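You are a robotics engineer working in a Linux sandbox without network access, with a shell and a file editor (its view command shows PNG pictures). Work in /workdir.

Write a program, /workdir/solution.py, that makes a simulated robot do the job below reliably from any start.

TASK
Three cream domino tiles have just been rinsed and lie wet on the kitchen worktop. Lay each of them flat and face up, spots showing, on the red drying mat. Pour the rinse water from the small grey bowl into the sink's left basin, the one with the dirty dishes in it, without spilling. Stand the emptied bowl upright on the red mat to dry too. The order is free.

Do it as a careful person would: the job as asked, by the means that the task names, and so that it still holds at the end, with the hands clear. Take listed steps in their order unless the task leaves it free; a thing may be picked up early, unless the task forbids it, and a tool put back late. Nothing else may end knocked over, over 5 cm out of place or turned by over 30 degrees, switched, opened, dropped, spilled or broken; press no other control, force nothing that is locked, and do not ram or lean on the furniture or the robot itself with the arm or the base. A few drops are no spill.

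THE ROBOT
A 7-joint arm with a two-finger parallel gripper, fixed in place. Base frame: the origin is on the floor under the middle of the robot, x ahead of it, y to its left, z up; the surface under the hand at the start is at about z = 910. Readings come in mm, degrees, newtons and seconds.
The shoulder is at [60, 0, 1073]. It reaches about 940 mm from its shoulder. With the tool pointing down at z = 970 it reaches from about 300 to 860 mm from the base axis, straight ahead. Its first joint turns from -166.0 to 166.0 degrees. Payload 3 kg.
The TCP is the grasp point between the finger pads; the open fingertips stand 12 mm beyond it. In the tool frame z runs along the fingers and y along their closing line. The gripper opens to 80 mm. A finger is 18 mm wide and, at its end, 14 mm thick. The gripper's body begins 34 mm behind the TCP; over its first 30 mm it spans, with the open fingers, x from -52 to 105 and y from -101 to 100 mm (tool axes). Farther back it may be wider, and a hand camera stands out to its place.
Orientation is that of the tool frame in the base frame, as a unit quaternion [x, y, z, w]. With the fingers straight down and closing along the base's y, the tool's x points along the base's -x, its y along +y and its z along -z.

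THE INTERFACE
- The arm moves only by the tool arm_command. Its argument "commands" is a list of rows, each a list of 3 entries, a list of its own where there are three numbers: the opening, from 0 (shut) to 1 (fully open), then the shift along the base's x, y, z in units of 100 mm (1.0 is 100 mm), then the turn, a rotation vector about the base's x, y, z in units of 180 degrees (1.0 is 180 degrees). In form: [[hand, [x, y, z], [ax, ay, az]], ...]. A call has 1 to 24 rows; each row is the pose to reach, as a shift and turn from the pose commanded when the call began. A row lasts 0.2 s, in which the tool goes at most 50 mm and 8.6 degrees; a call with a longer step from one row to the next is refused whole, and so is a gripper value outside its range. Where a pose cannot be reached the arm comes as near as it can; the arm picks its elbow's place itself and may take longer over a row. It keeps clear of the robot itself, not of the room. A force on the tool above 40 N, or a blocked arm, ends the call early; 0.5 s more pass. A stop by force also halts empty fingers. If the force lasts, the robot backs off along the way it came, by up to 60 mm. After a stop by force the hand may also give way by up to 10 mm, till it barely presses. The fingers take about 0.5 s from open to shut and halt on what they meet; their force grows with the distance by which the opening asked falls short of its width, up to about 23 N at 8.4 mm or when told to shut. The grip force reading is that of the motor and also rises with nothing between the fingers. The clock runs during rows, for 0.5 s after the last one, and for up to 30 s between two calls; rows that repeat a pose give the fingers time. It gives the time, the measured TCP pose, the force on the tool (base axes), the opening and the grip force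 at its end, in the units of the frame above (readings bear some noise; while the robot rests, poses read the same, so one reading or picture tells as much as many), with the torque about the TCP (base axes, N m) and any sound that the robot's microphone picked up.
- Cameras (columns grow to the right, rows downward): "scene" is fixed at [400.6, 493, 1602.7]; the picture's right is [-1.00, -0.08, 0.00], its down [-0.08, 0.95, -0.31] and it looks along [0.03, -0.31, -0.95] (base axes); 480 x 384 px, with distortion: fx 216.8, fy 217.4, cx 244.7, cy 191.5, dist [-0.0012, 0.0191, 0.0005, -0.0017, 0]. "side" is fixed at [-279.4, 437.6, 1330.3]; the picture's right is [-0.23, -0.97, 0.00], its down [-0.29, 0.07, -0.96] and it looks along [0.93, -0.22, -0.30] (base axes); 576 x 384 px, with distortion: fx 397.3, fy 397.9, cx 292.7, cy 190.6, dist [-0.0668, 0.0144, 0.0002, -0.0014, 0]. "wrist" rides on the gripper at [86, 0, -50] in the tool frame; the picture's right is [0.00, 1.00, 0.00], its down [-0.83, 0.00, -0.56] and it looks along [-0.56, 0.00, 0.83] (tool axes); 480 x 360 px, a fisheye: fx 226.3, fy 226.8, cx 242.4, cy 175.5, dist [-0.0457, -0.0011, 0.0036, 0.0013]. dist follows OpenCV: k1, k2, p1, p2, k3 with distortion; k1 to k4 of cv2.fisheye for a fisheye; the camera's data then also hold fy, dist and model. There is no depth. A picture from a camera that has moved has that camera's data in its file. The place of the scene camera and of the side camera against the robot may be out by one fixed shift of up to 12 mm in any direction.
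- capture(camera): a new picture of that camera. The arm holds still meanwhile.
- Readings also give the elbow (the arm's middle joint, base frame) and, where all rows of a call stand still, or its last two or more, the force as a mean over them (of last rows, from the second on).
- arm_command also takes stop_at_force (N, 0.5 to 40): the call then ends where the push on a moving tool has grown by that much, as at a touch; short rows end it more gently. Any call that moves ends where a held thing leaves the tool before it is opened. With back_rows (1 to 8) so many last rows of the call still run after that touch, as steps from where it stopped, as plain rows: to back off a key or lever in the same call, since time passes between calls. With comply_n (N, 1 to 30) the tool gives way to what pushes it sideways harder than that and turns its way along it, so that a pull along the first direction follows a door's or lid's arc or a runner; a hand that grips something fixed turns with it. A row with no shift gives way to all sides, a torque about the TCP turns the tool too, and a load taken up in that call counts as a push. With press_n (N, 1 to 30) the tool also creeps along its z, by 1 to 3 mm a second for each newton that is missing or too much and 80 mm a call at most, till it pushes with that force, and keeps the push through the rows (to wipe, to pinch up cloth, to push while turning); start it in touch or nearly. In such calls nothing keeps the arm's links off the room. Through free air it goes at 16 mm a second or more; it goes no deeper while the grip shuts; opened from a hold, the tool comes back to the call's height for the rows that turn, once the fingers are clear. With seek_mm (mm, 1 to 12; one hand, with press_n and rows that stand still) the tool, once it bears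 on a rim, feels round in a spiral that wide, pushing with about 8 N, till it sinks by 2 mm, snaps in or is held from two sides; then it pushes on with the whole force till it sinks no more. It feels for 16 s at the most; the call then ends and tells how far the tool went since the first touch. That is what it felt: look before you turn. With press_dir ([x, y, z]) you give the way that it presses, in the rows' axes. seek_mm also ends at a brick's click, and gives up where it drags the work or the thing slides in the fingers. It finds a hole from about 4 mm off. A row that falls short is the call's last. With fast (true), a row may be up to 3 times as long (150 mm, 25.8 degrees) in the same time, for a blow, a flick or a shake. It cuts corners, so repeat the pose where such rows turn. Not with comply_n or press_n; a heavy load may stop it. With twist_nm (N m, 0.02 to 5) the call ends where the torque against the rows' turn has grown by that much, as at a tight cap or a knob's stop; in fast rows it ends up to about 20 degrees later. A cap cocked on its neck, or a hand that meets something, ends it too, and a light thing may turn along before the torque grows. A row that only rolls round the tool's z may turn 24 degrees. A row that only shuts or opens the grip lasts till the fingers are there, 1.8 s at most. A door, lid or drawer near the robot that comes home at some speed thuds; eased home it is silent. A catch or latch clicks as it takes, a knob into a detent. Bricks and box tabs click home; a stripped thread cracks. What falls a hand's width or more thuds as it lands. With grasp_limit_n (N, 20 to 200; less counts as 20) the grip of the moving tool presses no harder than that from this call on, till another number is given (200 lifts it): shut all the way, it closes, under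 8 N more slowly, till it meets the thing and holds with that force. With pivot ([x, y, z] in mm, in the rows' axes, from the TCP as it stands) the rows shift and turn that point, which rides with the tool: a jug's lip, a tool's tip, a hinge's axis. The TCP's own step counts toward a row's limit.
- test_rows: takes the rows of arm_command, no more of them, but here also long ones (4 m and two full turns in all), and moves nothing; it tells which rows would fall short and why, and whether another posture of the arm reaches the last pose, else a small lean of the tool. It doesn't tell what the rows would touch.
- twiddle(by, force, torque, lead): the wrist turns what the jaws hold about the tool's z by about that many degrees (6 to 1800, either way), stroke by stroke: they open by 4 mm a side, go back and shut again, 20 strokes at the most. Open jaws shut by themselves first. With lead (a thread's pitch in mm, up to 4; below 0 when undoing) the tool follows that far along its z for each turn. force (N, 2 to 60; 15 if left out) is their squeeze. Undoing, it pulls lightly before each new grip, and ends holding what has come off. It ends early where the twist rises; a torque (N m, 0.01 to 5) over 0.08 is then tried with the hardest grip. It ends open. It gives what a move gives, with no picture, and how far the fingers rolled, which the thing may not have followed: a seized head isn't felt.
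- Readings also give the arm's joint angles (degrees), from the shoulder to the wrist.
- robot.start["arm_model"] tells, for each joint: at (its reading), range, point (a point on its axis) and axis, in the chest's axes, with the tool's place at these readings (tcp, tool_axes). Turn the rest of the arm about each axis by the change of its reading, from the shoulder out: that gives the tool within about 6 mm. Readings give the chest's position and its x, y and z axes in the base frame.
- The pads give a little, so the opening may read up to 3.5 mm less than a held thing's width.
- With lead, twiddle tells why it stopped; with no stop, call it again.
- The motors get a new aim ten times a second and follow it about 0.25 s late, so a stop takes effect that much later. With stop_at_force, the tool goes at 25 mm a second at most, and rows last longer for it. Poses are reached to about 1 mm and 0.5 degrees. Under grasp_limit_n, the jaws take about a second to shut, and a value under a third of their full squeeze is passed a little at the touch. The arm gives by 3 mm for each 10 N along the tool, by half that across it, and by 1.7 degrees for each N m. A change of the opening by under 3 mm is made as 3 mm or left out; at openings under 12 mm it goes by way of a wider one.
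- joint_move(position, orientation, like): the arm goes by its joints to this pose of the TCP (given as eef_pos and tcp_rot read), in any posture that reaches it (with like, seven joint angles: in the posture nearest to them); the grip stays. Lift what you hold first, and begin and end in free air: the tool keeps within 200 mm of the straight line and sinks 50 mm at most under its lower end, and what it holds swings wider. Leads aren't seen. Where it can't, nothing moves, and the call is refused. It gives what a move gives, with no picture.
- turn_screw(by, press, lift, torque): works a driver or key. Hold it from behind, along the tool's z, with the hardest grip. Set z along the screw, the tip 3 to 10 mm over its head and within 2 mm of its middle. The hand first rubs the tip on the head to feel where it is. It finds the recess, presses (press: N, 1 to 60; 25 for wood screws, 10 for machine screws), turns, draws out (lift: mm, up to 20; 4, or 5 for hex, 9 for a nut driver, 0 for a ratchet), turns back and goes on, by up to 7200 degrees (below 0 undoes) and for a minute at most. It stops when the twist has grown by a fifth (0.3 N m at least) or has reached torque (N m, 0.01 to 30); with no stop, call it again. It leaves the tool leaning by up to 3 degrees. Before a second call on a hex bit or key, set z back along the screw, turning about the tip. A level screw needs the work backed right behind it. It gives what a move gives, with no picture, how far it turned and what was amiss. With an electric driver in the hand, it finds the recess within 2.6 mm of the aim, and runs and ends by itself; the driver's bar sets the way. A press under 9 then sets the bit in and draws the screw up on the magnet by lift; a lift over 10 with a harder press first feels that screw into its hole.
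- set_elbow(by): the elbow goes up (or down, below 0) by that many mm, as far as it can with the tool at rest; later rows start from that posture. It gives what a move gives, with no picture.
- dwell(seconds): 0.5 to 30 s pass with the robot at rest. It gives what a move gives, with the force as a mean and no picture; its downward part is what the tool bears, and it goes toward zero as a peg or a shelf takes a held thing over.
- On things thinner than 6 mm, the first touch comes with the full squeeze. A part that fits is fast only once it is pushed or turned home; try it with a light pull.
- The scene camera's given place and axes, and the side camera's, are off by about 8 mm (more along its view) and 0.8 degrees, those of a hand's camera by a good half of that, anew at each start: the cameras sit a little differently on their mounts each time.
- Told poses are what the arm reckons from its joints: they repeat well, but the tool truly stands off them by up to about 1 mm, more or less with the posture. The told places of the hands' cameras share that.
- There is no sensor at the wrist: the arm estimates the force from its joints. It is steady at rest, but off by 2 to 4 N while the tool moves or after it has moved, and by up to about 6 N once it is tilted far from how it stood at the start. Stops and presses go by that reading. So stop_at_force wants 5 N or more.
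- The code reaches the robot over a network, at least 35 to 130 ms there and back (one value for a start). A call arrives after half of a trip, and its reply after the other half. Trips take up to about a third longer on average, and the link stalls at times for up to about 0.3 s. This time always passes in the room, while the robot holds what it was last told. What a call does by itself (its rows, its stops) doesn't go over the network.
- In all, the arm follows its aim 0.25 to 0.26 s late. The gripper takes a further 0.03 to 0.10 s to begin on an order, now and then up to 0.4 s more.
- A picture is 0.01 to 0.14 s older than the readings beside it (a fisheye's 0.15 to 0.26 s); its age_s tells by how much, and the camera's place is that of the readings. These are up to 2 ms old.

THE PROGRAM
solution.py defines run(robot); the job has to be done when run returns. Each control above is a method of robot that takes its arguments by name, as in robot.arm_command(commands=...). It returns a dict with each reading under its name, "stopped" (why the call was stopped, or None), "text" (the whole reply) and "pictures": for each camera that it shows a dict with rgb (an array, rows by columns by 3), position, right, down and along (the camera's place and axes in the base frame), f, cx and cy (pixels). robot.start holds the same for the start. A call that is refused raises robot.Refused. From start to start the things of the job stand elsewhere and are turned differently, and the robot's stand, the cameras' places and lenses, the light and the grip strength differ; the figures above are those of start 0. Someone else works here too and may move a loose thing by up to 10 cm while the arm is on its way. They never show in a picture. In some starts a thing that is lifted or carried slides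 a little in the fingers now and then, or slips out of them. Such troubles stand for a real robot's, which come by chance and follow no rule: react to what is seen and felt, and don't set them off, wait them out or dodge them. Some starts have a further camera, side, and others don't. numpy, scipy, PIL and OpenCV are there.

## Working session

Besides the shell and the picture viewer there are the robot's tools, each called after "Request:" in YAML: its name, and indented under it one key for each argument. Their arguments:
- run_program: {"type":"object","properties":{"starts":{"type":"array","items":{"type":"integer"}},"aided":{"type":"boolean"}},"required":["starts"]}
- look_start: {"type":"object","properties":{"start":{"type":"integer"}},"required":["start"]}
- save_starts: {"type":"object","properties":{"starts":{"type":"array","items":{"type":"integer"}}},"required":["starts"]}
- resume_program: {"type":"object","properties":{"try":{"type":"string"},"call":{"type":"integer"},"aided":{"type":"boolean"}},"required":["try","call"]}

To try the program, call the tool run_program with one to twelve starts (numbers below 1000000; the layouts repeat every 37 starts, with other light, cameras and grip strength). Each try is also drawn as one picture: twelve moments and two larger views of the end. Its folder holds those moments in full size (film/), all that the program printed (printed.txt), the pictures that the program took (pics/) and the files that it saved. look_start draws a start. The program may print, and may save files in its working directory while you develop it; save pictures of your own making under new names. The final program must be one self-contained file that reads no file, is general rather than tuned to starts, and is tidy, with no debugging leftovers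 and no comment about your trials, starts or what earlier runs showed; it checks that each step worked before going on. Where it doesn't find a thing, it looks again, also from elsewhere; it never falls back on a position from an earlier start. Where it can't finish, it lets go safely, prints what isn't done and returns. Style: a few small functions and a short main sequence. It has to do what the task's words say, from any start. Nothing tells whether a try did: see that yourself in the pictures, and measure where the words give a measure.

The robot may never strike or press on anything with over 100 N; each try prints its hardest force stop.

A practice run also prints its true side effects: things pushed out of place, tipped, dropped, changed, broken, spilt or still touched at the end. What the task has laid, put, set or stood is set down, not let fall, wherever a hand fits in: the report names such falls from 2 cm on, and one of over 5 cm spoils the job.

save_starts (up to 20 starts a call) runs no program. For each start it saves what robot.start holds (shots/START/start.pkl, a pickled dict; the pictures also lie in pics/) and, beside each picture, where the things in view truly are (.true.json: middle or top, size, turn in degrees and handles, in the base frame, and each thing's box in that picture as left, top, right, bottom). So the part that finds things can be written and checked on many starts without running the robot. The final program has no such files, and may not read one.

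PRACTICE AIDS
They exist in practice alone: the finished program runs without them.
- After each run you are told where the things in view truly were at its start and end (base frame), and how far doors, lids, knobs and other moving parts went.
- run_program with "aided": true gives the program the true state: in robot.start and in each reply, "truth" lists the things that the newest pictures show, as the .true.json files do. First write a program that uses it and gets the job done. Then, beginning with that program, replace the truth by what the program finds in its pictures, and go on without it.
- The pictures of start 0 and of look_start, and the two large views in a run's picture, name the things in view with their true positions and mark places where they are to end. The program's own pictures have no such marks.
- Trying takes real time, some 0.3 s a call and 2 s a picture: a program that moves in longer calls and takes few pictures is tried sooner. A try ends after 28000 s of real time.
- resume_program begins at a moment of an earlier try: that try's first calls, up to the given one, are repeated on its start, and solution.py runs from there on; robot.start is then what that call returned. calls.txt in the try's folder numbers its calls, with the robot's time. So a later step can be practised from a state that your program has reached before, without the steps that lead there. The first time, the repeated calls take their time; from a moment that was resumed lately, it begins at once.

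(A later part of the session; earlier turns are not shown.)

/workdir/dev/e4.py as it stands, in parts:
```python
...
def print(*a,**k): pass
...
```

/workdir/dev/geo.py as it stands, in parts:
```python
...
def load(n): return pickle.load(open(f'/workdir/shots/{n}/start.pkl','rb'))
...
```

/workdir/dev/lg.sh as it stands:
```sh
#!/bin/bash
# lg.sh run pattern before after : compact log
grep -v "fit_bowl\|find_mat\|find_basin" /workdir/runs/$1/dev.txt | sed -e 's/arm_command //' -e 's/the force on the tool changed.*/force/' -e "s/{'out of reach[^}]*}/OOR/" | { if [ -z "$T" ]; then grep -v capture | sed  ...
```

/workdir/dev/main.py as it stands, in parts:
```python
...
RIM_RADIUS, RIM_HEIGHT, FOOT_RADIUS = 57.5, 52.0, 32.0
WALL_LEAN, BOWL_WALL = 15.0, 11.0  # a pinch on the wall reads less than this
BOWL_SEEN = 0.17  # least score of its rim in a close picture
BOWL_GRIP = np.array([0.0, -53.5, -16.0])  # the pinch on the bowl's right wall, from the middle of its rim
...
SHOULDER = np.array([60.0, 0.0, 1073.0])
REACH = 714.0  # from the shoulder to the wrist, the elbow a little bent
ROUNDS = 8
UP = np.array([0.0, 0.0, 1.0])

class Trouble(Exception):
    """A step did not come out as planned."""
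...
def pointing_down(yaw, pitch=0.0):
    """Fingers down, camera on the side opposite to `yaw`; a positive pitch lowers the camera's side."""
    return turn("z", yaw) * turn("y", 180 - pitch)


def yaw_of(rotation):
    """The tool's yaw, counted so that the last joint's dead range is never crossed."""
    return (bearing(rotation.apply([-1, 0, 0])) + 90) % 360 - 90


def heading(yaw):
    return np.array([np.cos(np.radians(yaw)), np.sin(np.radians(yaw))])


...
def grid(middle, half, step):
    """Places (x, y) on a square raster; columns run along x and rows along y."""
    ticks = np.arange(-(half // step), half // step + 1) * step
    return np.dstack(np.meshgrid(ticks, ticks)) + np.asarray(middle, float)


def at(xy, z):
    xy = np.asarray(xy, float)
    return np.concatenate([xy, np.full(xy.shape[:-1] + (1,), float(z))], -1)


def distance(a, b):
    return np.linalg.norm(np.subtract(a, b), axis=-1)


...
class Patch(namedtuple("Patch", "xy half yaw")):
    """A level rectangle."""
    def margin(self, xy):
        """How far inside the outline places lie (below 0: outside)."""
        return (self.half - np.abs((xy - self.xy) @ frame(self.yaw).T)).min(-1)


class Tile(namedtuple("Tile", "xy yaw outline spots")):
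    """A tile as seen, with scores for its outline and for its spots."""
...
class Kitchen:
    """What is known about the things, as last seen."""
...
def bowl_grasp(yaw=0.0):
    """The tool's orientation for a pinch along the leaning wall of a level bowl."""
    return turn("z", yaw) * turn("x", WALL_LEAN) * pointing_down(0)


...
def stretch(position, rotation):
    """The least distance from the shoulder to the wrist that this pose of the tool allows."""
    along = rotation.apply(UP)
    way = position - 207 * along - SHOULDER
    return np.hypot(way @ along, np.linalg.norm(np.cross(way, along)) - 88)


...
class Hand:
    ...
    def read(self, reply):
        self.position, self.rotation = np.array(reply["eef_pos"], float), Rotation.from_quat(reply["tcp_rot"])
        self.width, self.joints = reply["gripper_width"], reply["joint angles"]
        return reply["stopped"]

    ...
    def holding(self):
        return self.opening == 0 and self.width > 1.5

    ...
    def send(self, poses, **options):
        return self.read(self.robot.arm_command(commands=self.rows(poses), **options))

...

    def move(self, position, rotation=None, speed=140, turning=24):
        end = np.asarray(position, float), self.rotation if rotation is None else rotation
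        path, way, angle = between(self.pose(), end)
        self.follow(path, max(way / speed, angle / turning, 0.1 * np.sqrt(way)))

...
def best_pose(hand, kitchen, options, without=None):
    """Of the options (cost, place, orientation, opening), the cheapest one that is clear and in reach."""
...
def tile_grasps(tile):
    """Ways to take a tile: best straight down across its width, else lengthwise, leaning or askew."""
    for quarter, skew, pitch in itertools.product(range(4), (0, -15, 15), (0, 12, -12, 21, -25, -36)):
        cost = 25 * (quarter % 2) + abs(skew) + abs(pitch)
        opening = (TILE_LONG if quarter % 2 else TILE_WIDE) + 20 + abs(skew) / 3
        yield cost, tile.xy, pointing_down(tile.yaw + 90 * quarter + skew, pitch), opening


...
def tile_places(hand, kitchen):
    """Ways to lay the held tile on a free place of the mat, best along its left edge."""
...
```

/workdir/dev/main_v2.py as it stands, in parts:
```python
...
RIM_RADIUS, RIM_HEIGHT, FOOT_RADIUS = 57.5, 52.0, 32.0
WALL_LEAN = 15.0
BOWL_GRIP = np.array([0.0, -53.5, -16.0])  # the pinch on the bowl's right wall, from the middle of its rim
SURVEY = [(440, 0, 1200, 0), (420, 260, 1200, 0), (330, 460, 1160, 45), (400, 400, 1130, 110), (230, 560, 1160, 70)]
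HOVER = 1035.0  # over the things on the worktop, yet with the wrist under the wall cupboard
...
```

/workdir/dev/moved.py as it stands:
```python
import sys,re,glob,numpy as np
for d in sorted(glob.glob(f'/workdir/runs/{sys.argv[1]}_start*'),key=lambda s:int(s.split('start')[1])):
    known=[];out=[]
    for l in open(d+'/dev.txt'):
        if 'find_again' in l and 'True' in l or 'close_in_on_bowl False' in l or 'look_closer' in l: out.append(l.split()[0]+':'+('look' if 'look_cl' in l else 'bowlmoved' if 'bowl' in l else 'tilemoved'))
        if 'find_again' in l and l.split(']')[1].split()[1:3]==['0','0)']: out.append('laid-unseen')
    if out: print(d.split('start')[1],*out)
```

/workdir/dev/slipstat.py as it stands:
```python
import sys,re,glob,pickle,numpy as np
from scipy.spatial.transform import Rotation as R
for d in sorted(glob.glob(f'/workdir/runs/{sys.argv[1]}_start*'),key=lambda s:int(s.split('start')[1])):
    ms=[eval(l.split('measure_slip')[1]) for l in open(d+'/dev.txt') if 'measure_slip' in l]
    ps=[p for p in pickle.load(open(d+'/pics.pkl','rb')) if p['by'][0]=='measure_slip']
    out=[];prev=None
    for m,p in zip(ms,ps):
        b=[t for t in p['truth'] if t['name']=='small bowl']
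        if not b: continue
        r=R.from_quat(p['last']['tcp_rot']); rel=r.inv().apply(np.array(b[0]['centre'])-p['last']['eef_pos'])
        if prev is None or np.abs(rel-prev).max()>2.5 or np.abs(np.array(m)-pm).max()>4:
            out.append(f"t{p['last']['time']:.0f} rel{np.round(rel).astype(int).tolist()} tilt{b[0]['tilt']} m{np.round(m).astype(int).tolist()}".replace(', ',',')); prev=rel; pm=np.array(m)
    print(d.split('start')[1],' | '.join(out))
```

```bash
cd /workdir/dev; for s in 42 48; do grep -B3 -A1 "left the tool" ../runs/010_start$s/dev.txt -h | grep "#" | sed -e 's/ j \[[^]]*\]//' -e 's/{.*}//' -e 's/: the held.*one//' -e 's/arm_command//' -e 's/, /,/g' -e 's/ s\[.*//' | cut -c1-170; echo; done; python3 slipstat.py 010 | cut -c1-200;  python3 moved.py 010; awk 'length>120' main.py; grep -c . main.py
```

```text
 108.0 #57  n4 [467.0,484.0,942.8] yaw34/tilt0 w 23.2 Fz 0.5   d[468,483,934]y124t0 d[439,555,914]y-180t0 d[487,650,914]y-142t0
 111.1 #59  n13 [626.9,464.5,942.5] yaw90/tilt0 w 0.0 Fz 2.0 stopped in row 12: the held thing left the tool; the commanded pose is now the measured on  d[601,466,918]y17
 112.5 #60  n3 [626.9,464.3,942.2] yaw90/tilt0 w 22.0 Fz 2.2   d[601,466,918]y170t0 d[439,555,914]y-180t0 d[487,650,914]y-142t0
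 190.8 #103  n4 [485.9,650.8,941.8] yaw128/tilt0 w 23.2 Fz -1.6   d[601,466,918]y170t0 d[593,396,918]y90t0 d[487,650,933]y-142t0
 193.1 #105  n15 [596.0,550.1,942.4] yaw108/tilt0 w 0.0 Fz -0.4 stopped in row 8  d[601,466,918]y170t0 d[593,396,918]y90t0 d[536,607,914]y-151t0
 194.5 #106  n3 [596.0,550.5,942.3] yaw108/tilt0 w 22.0 Fz -0.5   d[601,466,918]y170t0 d[593,396,918]y90t0 d[536,607,914]y-151t0
 245.1 #132  n4 [535.1,607.3,942.5] yaw119/tilt0 w 23.2 Fz -0.9   d[601,466,918]y170t0 d[593,396,918]y90t0 d[536,607,934]y-151t0
 248.0 #134  n11 [658.5,463.7,944.3] yaw90/tilt0 w 0.0 Fz 0.3 stopped in row 11: the held thing left the tool; the commanded pose is now the measured on  d[601,466,918]y1
 249.4 #135  n3 [658.5,463.8,944.4] yaw90/tilt0 w 22.0 Fz 0.2   d[601,466,918]y170t0 d[593,396,918]y90t0 d[653,472,918]y-178t0

 163.5 #99  n4 [456.3,611.7,943.2] yaw163/tilt0 w 23.0 Fz -2.3   d[576,411,918]y0t0 d[511,412,918]y-179t0 d[456,612,934]y72t0
 166.2 #101  n17 [577.9,482.1,943.3] yaw115/tilt0 w 0.0 Fz -0.6 stopped in row 10: the held thing left the tool; the commanded pose is now the measured on  d[576,411,918]
 167.6 #102  n3 [577.8,482.0,943.2] yaw115/tilt0 w 21.8 Fz -0.6   d[576,411,918]y0t0 d[511,412,918]y-179t0 d[527,536,914]y45t0

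39 t33 rel[0,48,23] tilt0 m[0,1,0,-1]
40 t34 rel[-3,47,23] tilt0 m[0,0,-1,2]
42 t36 rel[-4,47,23] tilt1 m[1,0,-1,5]
43 t35 rel[2,48,23] tilt0 m[1,0,0,-2] | t69 rel[3,47,26] tilt3 m[-2,2,2,-4]
44 t33 rel[3,47,22] tilt0 m[5,-3,1,-1] | t36 rel[3,47,25] tilt3 m[1,2,-1,-2]
45 t34 rel[-3,47,23] tilt1 m[1,-1,0,3] | t73 rel[-3,47,25] tilt2 m[-4,3,-1,2] | t77 rel[-3,48,25] tilt2 m[1,0,1,2]
48 t33 rel[0,47,23] tilt0 m[4,-2,-2,2] | t39 rel[0,47,24] tilt1 m[0,2,0,0]
52 t35 rel[0,48,23] tilt0 m[0,0,0,0] | t68 rel[0,48,26] tilt1 m[4,-1,1,-2]
56 t35 rel[-1,49,24] tilt0 m[2,0,-1,2] | t42 rel[0,48,24] tilt1 m[-2,2,1,-4] | t62 rel[-1,47,25] tilt101 m[4,0,-1,2] | t72 rel[-1,48,24] tilt1 m[-2,1,0,-1]
83 t45 rel[-1,48,24] tilt0 m[5,0,0,0]
42 133.0:look 218.0:look
44 190.1:look
48 98.5:tilemoved
52 95.4:tilemoved
56 193.6:look
83 17.8:look
    votes = -sum(cv2.filter2D(slope[..., k], -1, ring * offsets[..., k], borderType=cv2.BORDER_CONSTANT) for k in (0, 1))
636
```

```bash
cd /workdir/dev; python3 - <<'E'
s=open('main.py').read()
def rep(a,b):
    global s
    assert s.count(a)==1,(s.count(a),a)
    s=s.replace(a,b)
rep("ROUNDS = 8\n","ROUNDS = 12\n")
rep('''    votes = -sum(cv2.filter2D(slope[..., k], -1, ring * offsets[..., k], borderType=cv2.BORDER_CONSTANT) for k in (0, 1))
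''','''    votes = -sum(cv2.filter2D(slope[..., k], -1, ring * offsets[..., k], borderType=cv2.BORDER_CONSTANT)
                 for k in (0, 1))
''')
open('main.py','w').write(s)
E
cat > inject.py <<'E'
# dev only: wrong beliefs and a made-up fault, to exercise the recovery code
_once=set()
_cb=close_in_on_bowl
def close_in_on_bowl(hand,kitchen):
    if 'a' not in _once: _once.add('a'); kitchen.bowl=kitchen.bowl+(-60,75)
    elif 'c' not in _once and 'b' in _once: _once.add('c'); kitchen.bowl=kitchen.bowl+(-70,60)
    return _cb(hand,kitchen)
_fl=Hand.follow
def _follow(self,path,seconds):
    _fl(self,path,seconds)
    if 'b' not in _once and self.holding() and self.width<11 and -self.rotation.apply(UP)[2]<0.7:
        _once.add('b'); raise Trouble('made-up fault in mid pour')
Hand.follow=_follow
E
cat main.py inject.py wrap.py > ../solution.py
```

```text
(no output)
```

Request:
run_program:
  starts: [84,51]
  aided: true

```text
start 84: the program ran to its end; ended at 464 s after 254 calls; force stops 0; side effects: grey bowl tipped; grey bowl was dropped, not set down; picture: runs/011_start84/film.png
truly, at the start (base frame, mm): domino middle [491.0, 418.0, 914.0], turned 179.0 degrees; drying mat middle [770.0, 350.0, 912.0], turned -180.0 degrees; domino middle [489.0, 555.0, 914.0], turned -180.0 degrees; domino middle [694.0, 570.0, 914.0], turned -5.0 degrees; small bowl middle [453.0, 279.0, 937.0], turned -27.0 degrees; left sink bowl middle [665.0, -30.0, 810.0], turned -90.0 degrees; faucet spout middle [790.0, -317.0, 1191.0], turned to 41.0 degrees (shut -50.0, open 50.0)
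truly, at the end (base frame, mm): domino middle [611.0, 463.0, 918.0], turned -180.0 degrees; drying mat middle [770.0, 350.0, 912.0], turned 180.0 degrees; domino middle [611.0, 364.0, 918.0], turned -180.0 degrees; domino middle [677.0, 463.0, 918.0], turned 0.0 degrees; small bowl middle [732.0, 44.0, 760.0], turned 27.0 degrees; left sink bowl middle [665.0, -30.0, 810.0], turned -90.0 degrees
truly, parts that move: faucet spout turns from -50 (shut) to 50 (open) degrees: 41 at the start, 41 to 41 on the way, 41 at the end; disposal switch turns from -25 (shut) to 25 (open) degrees: -25 at the start, -25 to -25 on the way, -25 at the end; container cupboard drawer slides from 0 (shut) to 420 (open) mm: 0 at the start, 0 to 0 on the way, 0 at the end; faucet lever turns from 0 (shut) to 30 (open) degrees: -0 at the start, -0 to -0 on the way, -0 at the end
Looking again: the bowl is no longer where it was seen
Looking again: made-up fault in mid pour
Looking again: a move was stopped in row 13: the held thing left the tool; the commanded pose is now the measured one
Not done: the water is not poured into the basin; the bowl is not seen upright on the mat

start 51: the program ran to its end; ended at 354 s after 190 calls; force stops 0; side effects: none; picture: runs/011_start51/film.png
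truly, at the start (base frame, mm): domino middle [364.0, 389.0, 914.0], turned 46.0 degrees; drying mat middle [670.0, 250.0, 912.0], turned 180.0 degrees; domino middle [389.0, 455.0, 914.0], turned 180.0 degrees; domino middle [291.0, 677.0, 914.0], turned 10.0 degrees; small bowl middle [348.0, 197.0, 937.0], turned -123.0 degrees; left sink bowl middle [565.0, -130.0, 810.0], turned -90.0 degrees
truly, at the end (base frame, mm): domino middle [579.0, 363.0, 918.0], turned 0.0 degrees; drying mat middle [670.0, 250.0, 912.0], turned 180.0 degrees; domino middle [512.0, 361.0, 918.0], turned -180.0 degrees; domino middle [677.0, 362.0, 918.0], turned 0.0 degrees; small bowl middle [681.0, 167.0, 940.0], turned -127.0 degrees; left sink bowl middle [565.0, -130.0, 810.0], turned -90.0 degrees
truly, parts that move: disposal switch turns from -25 (shut) to 25 (open) degrees: -25 at the start, -25 to -25 on the way, -25 at the end; container cupboard drawer slides from 0 (shut) to 420 (open) mm: 0 at the start, 0 to 0 on the way, 0 at the end; faucet spout turns from -50 (shut) to 50 (open) degrees: 41 at the start, 41 to 41 on the way, 41 at the end; faucet lever turns from 0 (shut) to 30 (open) degrees: -0 at the start, -0 to -0 on the way, -0 at the end; speaker louder key slides from 0 (shut) to 2 (open) mm: -0 at the start, -0 to -0 on the way, -0 at the end
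Looking again: the bowl is no longer where it was seen
Looking again: made-up fault in mid pour
Looking again: the bowl is no longer where it was seen
Done.
```

```bash
cd /workdir/dev; T=1 W=400 ./lg.sh 011_start84 26 125 | sed -e 's/ j \[[^]]*\]//' -e 's/{.*}//' -e 's/: the held.*one//' -e 's/, /,/g' -e 's/ d\[[^ ]*//g' | grep -v "capture *$" | cut -c1-125 | awk '/survey/{n++} n!=1 || /kitchen|survey/ || p{print} /kitchen/{p=1}' | head -56
```

```text
  27.9 #13 n19 [392.3,277.1,1035.1] yaw-0/tilt15 w 33.8 Fz 0.8   s[453,279,937]y-27t0
  27.9 #14 capture s[453,279,937]y-27t0
  27.9 >> survey
  42.8    kitchen bowl [452.7,278.2] tiles (([488.0,553.9] 89.7 0.305 0.889) ([490.3,417.8] 88.8 0.304 0.874) ([691.7,568.6] 
  42.8 >> pick_bowl
  53.1 #25 n18 [452.9,200.9,1035.2] yaw-0/tilt15 w 34.1 Fz -0.9   s[453,279,937]y-27t0
  53.1 #26 capture s[453,279,937]y-27t0
  55.1 #27 n7 [451.6,210.1,990.0] yaw0/tilt15 w 34.1 Fz 2.1   s[453,279,937]y-27t0
  55.1 #28 capture s[453,279,937]y-27t0
  56.3 #29 n3 [451.3,215.9,977.8] yaw0/tilt15 w 34.1 Fz 1.3   s[453,279,937]y-27t0
  56.3 #30 capture s[453,279,937]y-27t0
  58.1 #31 n6 [451.0,226.1,946.8] yaw-0/tilt15 w 34.1 Fz 1.5   s[453,279,937]y-27t0
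  58.1 #32 capture s[453,279,937]y-27t0
  58.1    close_in_on_bowl True
  59.5 #33 n3 [451.0,226.1,947.5] yaw-1/tilt15 w 5.9 Fz 3.3   s[451,278,937]y-24t1
  59.5 >> pour
  59.5 #34 capture s[451,278,937]y-24t1
  59.5    measure_slip [2.9,0.1,-1.7,-1.7]
  61.9 #35 n7 [451.7,225.6,992.9] yaw-0/tilt15 w 5.6 Fz -5.0   s[451,278,981]y-23t1
  61.9 #36 capture s[451,278,981]y-23t1
  61.9    measure_slip [4.0,-0.0,-0.4,-1.4]
  65.4 #37 n13 [502.7,99.8,992.9] yaw-0/tilt15 w 5.6 Fz -1.7   s[502,152,981]y-23t1
  65.4 #38 capture s[502,152,981]y-23t1
  65.4    measure_slip [4.2,-0.5,-0.9,-2.3]
  68.9 #39 n13 [554.2,-27.1,993.1] yaw-0/tilt15 w 5.6 Fz -3.5   s[553,25,982]y-23t1
  68.9 #40 capture s[553,25,982]y-23t1
  68.9    measure_slip [3.0,0.4,-2.0,-2.7]
  72.4 #41 n13 [604.7,-152.6,992.9] yaw-0/tilt15 w 5.6 Fz -2.2   s[603,-101,981]y-23t1
  72.4 #42 capture s[603,-101,981]y-23t1
  72.4    measure_slip [2.4,0.6,-0.2,-2.7]
  76.5 #43 n16 [605.2,-141.0,1024.7] yaw-0/tilt20 w 5.6 Fz -2.4   s[603,-106,985]y-18t36
  81.6 #44 n23 [604.4,-91.2,1046.2] yaw-0/tilt55 w 5.6 Fz -1.6   s[603,-85,993]y-7t71
  85.4 #45 n16 [604.6,-91.3,1046.0] yaw0/tilt15 w 5.6 Fz -1.1   s[603,-39,1035]y-23t1
  85.4 >> stand_bowl
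  85.4 #46 capture s[603,-39,1035]y-23t1
  85.4    measure_slip [3.0,-0.0,-0.3,-2.9]
  89.5 #47 n16 [690.7,62.2,1046.3] yaw0/tilt15 w 5.6 Fz -1.0   s[689,114,1035]y-23t1
  89.5 #48 capture s[689,114,1035]y-23t1
  89.5    measure_slip [4.8,-1.0,-0.1,-2.5]
  93.6 #49 n16 [778.2,213.2,1045.9] yaw0/tilt15 w 5.6 Fz -1.2   s[777,265,1035]y-23t1
  93.6 #50 capture s[777,265,1035]y-23t1
  93.6    measure_slip [3.6,0.2,-0.9,-2.5]
  93.6 >> set_bowl_down
  97.3 #51 n14 [778.6,213.7,970.6] yaw0/tilt15 w 5.6 Fz 0.4   s[777,265,959]y-23t1
 100.3 #52 n12 [778.3,213.5,956.4] yaw0/tilt15 w 5.6 Fz 1.0   s[777,265,945]y-23t1
 102.8 #53 n12 [778.5,212.6,951.4] yaw0/tilt15 w 5.6 Fz 0.0 stopped in row 10: force
 104.2 #54 n3 [778.5,212.6,951.5] yaw0/tilt15 w 29.4 Fz -0.6   s[777,264,941]y-23t0
 106.5 #55 n9 [778.6,192.2,1027.8] yaw0/tilt15 w 29.4 Fz 0.4   s[777,264,941]y-23t0
 106.5 #56 capture s[777,264,941]y-23t0
 106.5 >> survey
 110.5 #57 n17 [441.9,-29.7,1200.3] yaw1/tilt0 w 79.7 Fz 1.9   s[777,264,941]y-23t0
 112.5 #58 joint_move n0 [441.5,-30.3,1200.5] yaw1/tilt0 w 79.7 Fz 0.2   s[777,264,941]y-23t0
 112.5 #59 capture s[777,264,941]y-23t0
 115.3 #60 n11 [422.5,230.6,1199.6] yaw1/tilt0 w 79.7 Fz 0.3   s[777,264,941]y-23t0
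 116.8 #61 joint_move n0 [422.5,230.4,1199.4] yaw1/tilt0 w 79.7 Fz 2.0   s[777,264,941]y-23t0
 116.8 #62 capture s[777,264,941]y-23t0
```

```bash
cd /workdir/dev; T=1 W=400 ./lg.sh 011_start84 130 200 | sed -e 's/ j \[[^]]*\]//' -e 's/{.*}//' -e 's/: the held.*one//' -e 's/, /,/g' -e 's/ d\[[^ ]*//g' | grep -v "capture" | cut -c1-135 | awk '/left the tool/{e=3} {print} e&&!--e{exit}' | tail -26; grep -m3 "fit_bowl" <(awk '$1==27.9' ../runs/011_start84/dev.txt); grep "fit_bowl" ../runs/011_start51/dev.txt | awk '$1>20 && $1<30'
```

```text
 138.0 #70 n22 [704.6,246.9,1035.1] yaw-0/tilt15 w 33.5 Fz 0.2   s[777,264,941]y-23t0
 138.0    close_in_on_bowl False
 139.8 #72 n6 [769.4,185.1,1034.5] yaw0/tilt15 w 33.5 Fz -0.8   s[777,264,941]y-23t0
 141.9 #74 n7 [774.3,198.3,994.0] yaw0/tilt15 w 33.5 Fz 1.1   s[777,264,941]y-23t0
 143.1 #76 n3 [774.7,201.5,982.9] yaw0/tilt15 w 33.5 Fz 1.8   s[777,264,941]y-23t0
 145.0 #78 n6 [774.3,210.0,949.4] yaw-0/tilt15 w 33.5 Fz 2.3   s[777,264,941]y-23t0
 145.0    close_in_on_bowl True
 146.4 #80 n3 [774.7,210.6,951.9] yaw-0/tilt15 w 4.0 Fz 4.2   s[772,262,941]y-17t2
 146.4 >> pour
 146.4    measure_slip [3.4,-0.2,-1.6,-3.4]
 148.7 #82 n7 [774.7,209.9,992.5] yaw0/tilt15 w 4.0 Fz -1.5   s[772,261,981]y-16t2
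 148.7    measure_slip [2.3,1.1,-1.6,-4.8]
 152.1 #84 n18 [703.2,56.1,991.8] yaw0/tilt15 w 0.0 Fz 1.9 stopped in row 13: the held thing left the tool; the commanded pose is now t
 153.4 #85 n3 [703.3,56.3,991.9] yaw0/tilt15 w 22.0 Fz 1.8   s[732,44,760]y27t173
 154.8 #86 n4 [703.1,56.3,1010.0] yaw0/tilt15 w 22.0 Fz -0.5   s[732,44,760]y27t173
  27.9    fit_bowl ([395.8, 356.1] 0.0892)
  27.9    fit_bowl ([370.4, 358.9] 0.126)
  28.2    fit_bowl ([289.2, 271.0] 0.0917)
  28.2    fit_bowl ([302.2, 303.1] 0.113)
```

```bash
cd /workdir/dev; python3 - <<'E'
import glob,pickle,numpy as np
from scipy.spatial.transform import Rotation as R
out=[]
for d in sorted(glob.glob('/workdir/runs/0[01][01679]_start*')):
    try: ps=[p for p in pickle.load(open(d+'/pics.pkl','rb')) if p['by'][0]=='measure_slip']
    except: continue
    rel=[]
    for p in ps:
        b=[t for t in p['truth'] if t['name']=='small bowl']
        if b: rel.append(R.from_quat(p['last']['tcp_rot']).inv().apply(np.array(b[0]['centre'])-p['last']['eef_pos']))
    w=[p['last']['gripper_width'] for p in ps]
    out.append((min(w),f"{d.split('start')[1]}:w{w[0]}-{min(w)} F{ps[1]['last']['grip_force']:.0f} s{rel[-1][2]-rel[0][2]:.0f}"))
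print(' | '.join(o for _,o in sorted(out)))
E
ls ../runs/011_start84/film | head -20 | tr '\n' ' '; grep -i "sound\|thud" ../runs/011_start84/dev.txt | cut -c1-420 | head -3
```

```text
0:w4.5-3.8 F23 s2 | 37:w4.1-3.8 F34 s2 | 3:w4.4-3.8 F23 s2 | 41:w4.2-3.8 F34 s0 | 5:w5.2-3.8 F32 s3 | 12:w4.5-3.9 F20 s3 | 17:w4.2-3.9 F38 s1 | 48:w4.3-3.9 F35 s1 | 40:w4.2-4.0 F22 s1 | 42:w5.2-4.0 F25 s2 | 4:w4.0-4.0 F45 s0 | 7:w4.0-4.0 F25 s0 | 84:w5.9-4.0 F28 s1 | 8:w4.0-4.0 F36 s1 | 18:w4.2-4.2 F21 s1 | 45:w4.5-4.2 F30 s2 | 44:w4.6-4.3 F41 s2 | 11:w4.6-4.4 F28 s2 | 15:w6.9-4.8 F23 s7 | 1:w6.3-4.9 F27 s3 | 13:w6.5-5.1 F40 s3 | 2:w6.7-5.3 F22 s3 | 6:w5.6-5.4 F23 s2 | 43:w6.0-5.7 F27 s2 | 16:w6.7-5.8 F27 s3 | 10:w6.2-5.9 F25 s1 | 51:w6.2-5.9 F27 s1 | 46:w6.2-6.0 F23 s0 | 9:w6.0-6.0 F34 s1 | 14:w6.5-6.1 F23 s2 | 19:w6.5-6.1 F40 s2 | 47:w6.5-6.1 F37 s2 | 56:w6.3-6.1 F41 s0 | 10:w6.4-6.2 F25 s2 | 52:w7.1-6.2 F24 s3 | 83:w6.3-6.3 F42 s2 | 38:w6.5-6.5 F20 s2 | 39:w6.5-6.5 F27 s1
00_0s.png 01_28s.png 02_58s.png 03_82s.png 04_111s.png 05_138s.png 06_172s.png 07_206s.png 08_259s.png 09_311s.png 10_397s.png 11_464s.png  152.1 #84 arm_command n18 [703.2, 56.1, 991.8] yaw0/tilt15 w 0.0 Fz 1.9 j [9, 21, -9, 102, 22, 58, -11] stopped in row 13: the held thing left the tool; the commanded pose is now the measured on {'heard': 'thud', 'stopped in row 13': 'the held thing left the tool; the commanded pose is now the measured one'} d[491, 418, 914]y179t0 d[489, 555, 914]y-180t0 d[694, 570, 914]y-5t0 s[707, 17, 769]y24t164
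```

```bash
cd /workdir/dev; cat > t_reach.py <<'E'
import numpy as np, main as m
class H:
    width=23.2
    def reaches(s,*a): return True
h=H()
k=m.Kitchen(); M=np.array([770.,350]); k.mat=m.Patch(M,np.array([207.,162]),0.); k.basin=M+(-105,-380); k.bowl=M+(5,-85)
for r in (800,830,852,870,885):
    xy=m.SHOULDER[:2]+r*m.heading(43); out=[]
    for yaw in range(0,180,15):
        t=m.Tile(xy,yaw,1,1); k.tiles=[t]
        try:
            p,R,o=m.best_pose(h,k,m.tile_grasps(t),without=t); tilt=np.degrees(np.arccos(-R.apply(m.UP)[2]))
            h.position,h.rotation=p+20*m.UP,R; k.tiles=[]
            try: m.best_pose(h,k,m.tile_places(h,k)); ok=''
            except m.Trouble: ok='!'
            out.append(f"{m.yaw_of(R):.0f}/{tilt:.0f}{ok}")
        except m.Trouble: out.append('--')
    print(r,*out)
# room on the mat for three tiles, for all mat places
for mx in (670,720,770,800):
    out=[]
    for my in (250,350,450,500):
        M=np.array([mx,my],float); k.mat=mat=m.Patch(M,np.array([207.,162]),0.); k.basin=M+(-105,-380); k.tiles=[]
        places=m.grid([0,0],200,10).reshape(-1,2)+M
        free=[xy for xy in places[mat.margin(places)>78] if m.stretch(m.at(xy,m.HOVER)+m.BOWL_GRIP,m.bowl_grasp())<m.REACH-15]
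        if not free: out.append('nobowl'); continue
        k.bowl=min(free,key=lambda xy:m.distance(xy,M+(15,-162))); n=0
        for i in range(3):
            h.position,h.rotation=np.array([mx-281,my+205,942.]),m.pointing_down(90)
            try: p,R,o=m.best_pose(h,k,m.tile_places(h,k)); k.tiles.append(m.Tile(p[:2],m.yaw_of(R),1,1)); n+=1
            except m.Trouble: pass
        out.append(f"({mx},{my}) bowl{(k.bowl-M).tolist()} n{n}")
    print(*out)
E
python3 t_reach.py
```

```text
800 90/12 105/21 45/21 45/12 60/12 75/12 90/12 105/21 120/12 60/12 60/12 75/12
830 0/21 15/21 30/21 45/21 60/21 75/21 90/21 15/21 30/21 45/21 60/21 75/21
852 180/36 15/21 30/21 45/21 60/21 75/21 75/21 15/21 30/21 45/21 60/21 180/36
870 180/36 195/36 210/36 225/36 225/36 180/36 180/36 195/36 210/36 225/36 225/36 180/36
885 195/36 195/36 210/36 225/36 225/36 -- 195/36 195/36 210/36 225/36 225/36 --
(670,250) bowl[10.0, -80.0] n3 (670,350) bowl[10.0, -80.0] n3 (670,450) bowl[10.0, -80.0] n3 (670,500) bowl[10.0, -80.0] n3
(720,250) bowl[10.0, -80.0] n3 (720,350) bowl[10.0, -80.0] n3 (720,450) bowl[10.0, -80.0] n3 (720,500) bowl[10.0, -80.0] n3
(770,250) bowl[10.0, -80.0] n3 (770,350) bowl[10.0, -80.0] n3 (770,450) bowl[10.0, -80.0] n3 (770,500) bowl[-10.0, -80.0] n3
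(800,250) bowl[10.0, -80.0] n3 (800,350) bowl[10.0, -80.0] n3 (800,450) bowl[-20.0, -80.0] n3 (800,500) bowl[-40.0, -80.0] n0
```

```bash
cd /workdir/dev; cat > inject.py <<'E'
# dev only: force the rarely chosen grasps
_tg=tile_grasps
def tile_grasps(tile):
    for c,xy,r,o in _tg(tile):
        tilt=np.degrees(np.arccos(np.clip(-r.apply(UP)[2],-1,1)))
        if distance(xy,SHOULDER[:2])>790:
            if tilt>30: yield c,xy,r,o
        elif xy[1]>500:
            if o>70: yield c,xy,r,o
        elif 24<tilt<26 and 46<o<60: yield c,xy,r,o
E
cat main.py inject.py wrap.py > ../solution.py
```

```text
(no output)
```

Request:
run_program:
  starts: [121,75]
  aided: true

```text
start 121: the program ran to its end; ended at 232 s after 129 calls; force stops 0; side effects: none; picture: runs/012_start121/film.png
truly, at the start (base frame, mm): domino middle [491.0, 418.0, 914.0], turned 179.0 degrees; drying mat middle [770.0, 350.0, 912.0], turned -180.0 degrees; domino middle [489.0, 555.0, 914.0], turned -180.0 degrees; domino middle [694.0, 570.0, 914.0], turned -5.0 degrees; small bowl middle [453.0, 279.0, 937.0], turned -27.0 degrees; left sink bowl middle [665.0, -30.0, 810.0], turned -90.0 degrees
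truly, at the end (base frame, mm): domino middle [610.0, 426.0, 918.0], turned 178.0 degrees; drying mat middle [770.0, 350.0, 912.0], turned 180.0 degrees; domino middle [609.0, 332.0, 918.0], turned 167.0 degrees; domino middle [677.0, 464.0, 918.0], turned 2.0 degrees; small bowl middle [775.0, 267.0, 941.0], turned -17.0 degrees; left sink bowl middle [665.0, -30.0, 810.0], turned -90.0 degrees
truly, parts that move: disposal switch turns from -25 (shut) to 25 (open) degrees: -25 at the start, -25 to -25 on the way, -25 at the end; faucet spout turns from -50 (shut) to 50 (open) degrees: 41 at the start, 41 to 41 on the way, 41 at the end; faucet lever turns from 0 (shut) to 30 (open) degrees: -0 at the start, -0 to -0 on the way, -0 at the end; container cupboard drawer slides from 0 (shut) to 420 (open) mm: 0 at the start, 0 to 0 on the way, 0 at the end; speaker louder key slides from 0 (shut) to 2 (open) mm: -0 at the start, -0 to -0 on the way, -0 at the end
Looking again: no clear pose of the hand is in reach
Done.

start 75: the program ran to its end; ended at 221 s after 123 calls; force stops 0; side effects: none; picture: runs/012_start75/film.png
truly, at the start (base frame, mm): domino middle [422.0, 402.0, 914.0], turned 24.0 degrees; drying mat middle [770.0, 300.0, 912.0], turned 180.0 degrees; domino middle [489.0, 505.0, 914.0], turned 180.0 degrees; domino middle [670.0, 544.0, 914.0], turned 79.0 degrees; small bowl middle [428.0, 204.0, 937.0], turned 33.0 degrees; left sink bowl middle [665.0, -80.0, 810.0], turned -90.0 degrees
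truly, at the end (base frame, mm): domino middle [676.0, 310.0, 918.0], turned -1.0 degrees; drying mat middle [770.0, 300.0, 912.0], turned 180.0 degrees; domino middle [610.0, 412.0, 918.0], turned 166.0 degrees; domino middle [676.0, 412.0, 918.0], turned 90.0 degrees; small bowl middle [777.0, 218.0, 941.0], turned 35.0 degrees; left sink bowl middle [665.0, -80.0, 810.0], turned -90.0 degrees; disposal switch middle [397.0, 340.0, 767.0], turned to -25.0 degrees (shut -25.0, open 25.0)
truly, parts that move: disposal switch turns from -25 (shut) to 25 (open) degrees: -25 at the start, -25 to -25 on the way, -25 at the end; container cupboard drawer slides from 0 (shut) to 420 (open) mm: 0 at the start, 0 to 0 on the way, 0 at the end; faucet spout turns from -50 (shut) to 50 (open) degrees: 41 at the start, 41 to 41 on the way, 41 at the end; faucet lever turns from 0 (shut) to 30 (open) degrees: -0 at the start, -0 to -0 on the way, -0 at the end
Done.
```

```bash
cd /workdir/dev; for s in 121 75; do grep "best_pose\|find_again\|survey\|look_closer" ../runs/012_start$s/dev.txt | cut -c1-100 | sed 's/  */ /g' | tr '\n' ';' ; echo; done; ./lg.sh 012_start121 100 160 | grep -B7 -m1 ">> survey" | cut -c1-130
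```

```text
 0.0 >> survey; 92.0 >> survey; 110.0 best_pose ([693.9, 571.1, 925.0] yaw174/tilt36 68); 125.6 find_again (([693.5, 570.5] 85.5 0.313 0.899) False); 128.4 find_again (([693.1, 570.4] 85.4 0.308 0.862) False); 136.2 best_pose ([676.0, 464.0, 929.0] yaw180/tilt36 63.2); 146.0 find_again (([675.8, 464.1] 91.8 0.434 0.887) True); 146.0 best_pose ([490.5, 419.3, 924.7] yaw73/tilt25 49); 154.5 find_again (([490.8, 419.3] 88.5 0.31 0.891) False); 157.0 find_again (([490.4, 419.5] 89 0.164 0.839) False); 164.9 best_pose ([610.0, 431.0, 928.7] yaw90/tilt25 39.1); 174.4 find_again (([609.9, 427.3] 88 0.424 0.865) False); 174.4 best_pose ([488.5, 556.3, 922.0] yaw15/tilt0 73); 181.2 find_again (([489.1, 556.0] 89.8 0.314 0.895) False); 183.8 find_again (([488.5, 556.2] 89.5 0.3 0.854) False); 191.7 best_pose ([610.0, 332.0, 926.0] yaw0/tilt0 66.8); 202.5 find_again (([609.4, 332.7] 76.7 0.396 0.868) True); 204.4 >> survey;
 0.0 >> survey; 89.7 best_pose ([669.0, 543.7, 925.0] yaw169/tilt36 44); 100.1 find_again (([669.8, 543.9] 169 0.312 0.925) False); 102.8 find_again (([669.7, 543.8] 169 0.272 0.898) False); 110.6 best_pose ([676.0, 412.0, 929.0] yaw180/tilt36 39.2); 120.0 find_again (([676.0, 412.1] -0.365 0.429 0.894) False); 120.0 best_pose ([488.3, 505.0, 922.0] yaw14/tilt0 73); 131.6 find_again (([488.4, 505.9] 89.9 0.315 0.908) False); 134.1 find_again (([487.8, 506.1] 90.1 0.303 0.876) False); 141.9 best_pose ([610.0, 412.0, 926.0] yaw0/tilt0 67); 151.2 find_again (([609.7, 413.3] 76.3 0.402 0.889) True); 151.2 best_pose ([421.5, 402.4, 924.7] yaw98/tilt25 49); 159.6 find_again (([421.2, 402.2] 114 0.303 0.903) False); 162.2 find_again (([518.3, 409.5] 121 0.241 0.875) True); 162.2 best_pose ([518.3, 409.5, 924.7] yaw106/tilt25 49); 166.3 find_again (([519.0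, 409.7] 121 0.302 0.903) False); 168.8 find_again (([519.0, 409.4] 121 0.298 0.86) False); 176.5 best_pose ([676.0, 313.0, 928.7] yaw90/tilt25 38.9); 186.4 find_again (([674.5, 310.1] 88.8 0.435 0.883) False); 188.1 >> survey; 206.5 >> look_closer;
```

```bash
cd /workdir/dev; ./lg.sh 012_start121 86 111 | cut -c1-120 | grep -v "capture" | sed -n '1,8p;$p'; grep "kitchen" ../runs/012_start121/dev.txt | cut -c1-200
```

```text
  86.3 #44 n12 [775.0, 214.1, 956.4] yaw-1/tilt15 w 3.8 Fz -2.9 j [13, 40, 1, 78, 17, 59, 6]  
  88.1 #45 n12 [775.4, 213.6, 954.7] yaw-1/tilt16 w 3.8 Fz -0.4 j [13, 40, 1, 78, 17, 60, 6] stopped in row 6: force
  89.5 #46 n3 [775.4, 213.7, 954.8] yaw-1/tilt15 w 29.7 Fz 0.1 j [13, 40, 1, 78, 16, 59, 6]  
  92.0 #47 n10 [775.4, 193.4, 1031.9] yaw-1/tilt15 w 29.7 Fz -1.3 j [12, 36, 0, 74, 16, 68, 7]  
  92.0 >> pick_tile
  92.0 >> survey
  96.3 #51 n17 [418.2, 19.5, 1200.0] yaw-11/tilt1 w 79.8 Fz -0.4 j [7, -36, -3, 134, -1, 82, 15]  
  99.2 #53 n11 [398.2, 281.5, 1199.6] yaw-11/tilt0 w 79.8 Fz 1.7 j [15, -23, 21, 122, 8, 80, 44]  
 110.0    best_pose ([693.9, 571.1, 925.0] yaw174/tilt36 68)
  17.7    kitchen bowl [452.6, 280.8] tiles (([490.8, 419.0] 88.9 0.3 0.904) ([489.1, 555.6] 89.7 0.305 0.881) ([694.0, 570.7] 84.4 0.272 0.781))
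 110.0    kitchen bowl [774.5, 265.5] tiles (([488.5, 556.3] 89.5 0.305 0.888) ([490.5, 419.3] 88.2 0.299 0.898) ([693.9, 571.1] 84.2 0.276 0.769))
 221.9    kitchen bowl [773.4, 267.2] tiles (([608.2, 333.1] 76.3 0.387 0.918) ([609.1, 427.5] 88.4 0.389 0.911) ([675.8, 465.0] 91.3 0.38 0.905))
```

```bash
cd /workdir/dev; python3 - <<'E'
s=open('main.py').read()
def rep(a,b):
    global s
    assert s.count(a)==1,(s.count(a),a)
    s=s.replace(a,b)
rep("speed=140, turning=24):","speed=140):")
rep("angle / turning,","angle / 24,")
rep("WALL_LEAN, BOWL_WALL = 15.0, 11.0  # a pinch on the wall reads less than this\n","WALL_LEAN = 15.0\nWALL_PINCH = 11.0  # the opening on the bowl's wall is less than this, on a tile more\n")
s=s.replace("BOWL_WALL","WALL_PINCH")
rep("BOWL_SEEN = 0.17  # least score of its rim in a close picture","BOWL_SEEN = 0.17  # least score of the bowl's rim in a close picture")
open('main.py','w').write(s)
import ast,re
t=ast.parse(s)
names=[n.name for n in ast.walk(t) if isinstance(n,(ast.FunctionDef,ast.ClassDef))]+re.findall(r'\b[A-Z][A-Z_]{2,}\b',s)
print('unused:',{n for n in names if len(re.findall(r'\b'+n+r'\b',s))<2})
print('longest:',sorted(((n.end_lineno-n.lineno+1,n.name) for n in ast.walk(t) if isinstance(n,ast.FunctionDef)),reverse=True)[:5])
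E
sed -n 1,32p main.py; grep -n "#" main.py | grep -v -- "-----" | cut -c1-60 | wc -l; grep -n "open(\|truth\|pickle\|print" main.py; cp main.py ../solution.py; cp main.py main_final1.py
```

```text
unused: {'MORPH_OPEN', 'TM_CCOEFF_NORMED', 'BORDER_REPLICATE', 'BORDER_CONSTANT', 'INTER_CUBIC', 'MORPH_CLOSE', 'CC_STAT_AREA'}
longest: [(29, 'calibrate'), (22, 'pick_tile'), (20, 'lay_tile'), (19, 'close_in_on_bowl'), (17, 'survey')]
"""Lay three dominoes on the drying mat, empty the small bowl into the left basin and stand it on the mat.

Everything is found with the hand camera. Lengths are in mm and angles in degrees.
"""
import itertools
from collections import namedtuple

import cv2
import numpy as np
from scipy.optimize import least_squares, minimize
from scipy.spatial.transform import Rotation

WORKTOP = 910.0
MAT_TOP = WORKTOP + 4
SINK_TOP = WORKTOP + 12
BASIN_FROM_CORNER = (218.0, -206.0)  # middle of the left basin, from the sink's front left corner
TILE_COUNT, TILE_LONG, TILE_WIDE, TILE_THICK = 3, 48.0, 24.0, 8.0
RIM_RADIUS, RIM_HEIGHT, FOOT_RADIUS = 57.5, 52.0, 32.0
WALL_LEAN = 15.0
WALL_PINCH = 11.0  # the opening on the bowl's wall is less than this, on a tile more
BOWL_SEEN = 0.17  # least score of the bowl's rim in a close picture
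BOWL_GRIP = np.array([0.0, -53.5, -16.0])  # the pinch on the bowl's right wall, from the middle of its rim
SURVEY = [(440, 0, 1200, 0), (420, 260, 1200, 0), (330, 460, 1160, 45), (400, 400, 1130, 110), (230, 560, 1160, 70)]
CLEAR, HOVER = 1010.0, 1035.0  # over the things on the worktop, yet with the wrist under the wall cupboard
PARK = (420.0, 260.0, 1200.0)
SHOULDER = np.array([60.0, 0.0, 1073.0])
REACH = 714.0  # from the shoulder to the wrist, the elbow a little bent
ROUNDS = 12
UP = np.array([0.0, 0.0, 1.0])


class Trouble(Exception):
6
805:            print("Looking again:", trouble)
806:    print("Not done: " + "; ".join(kitchen.undone()) if kitchen.undone() else "Done.")
```

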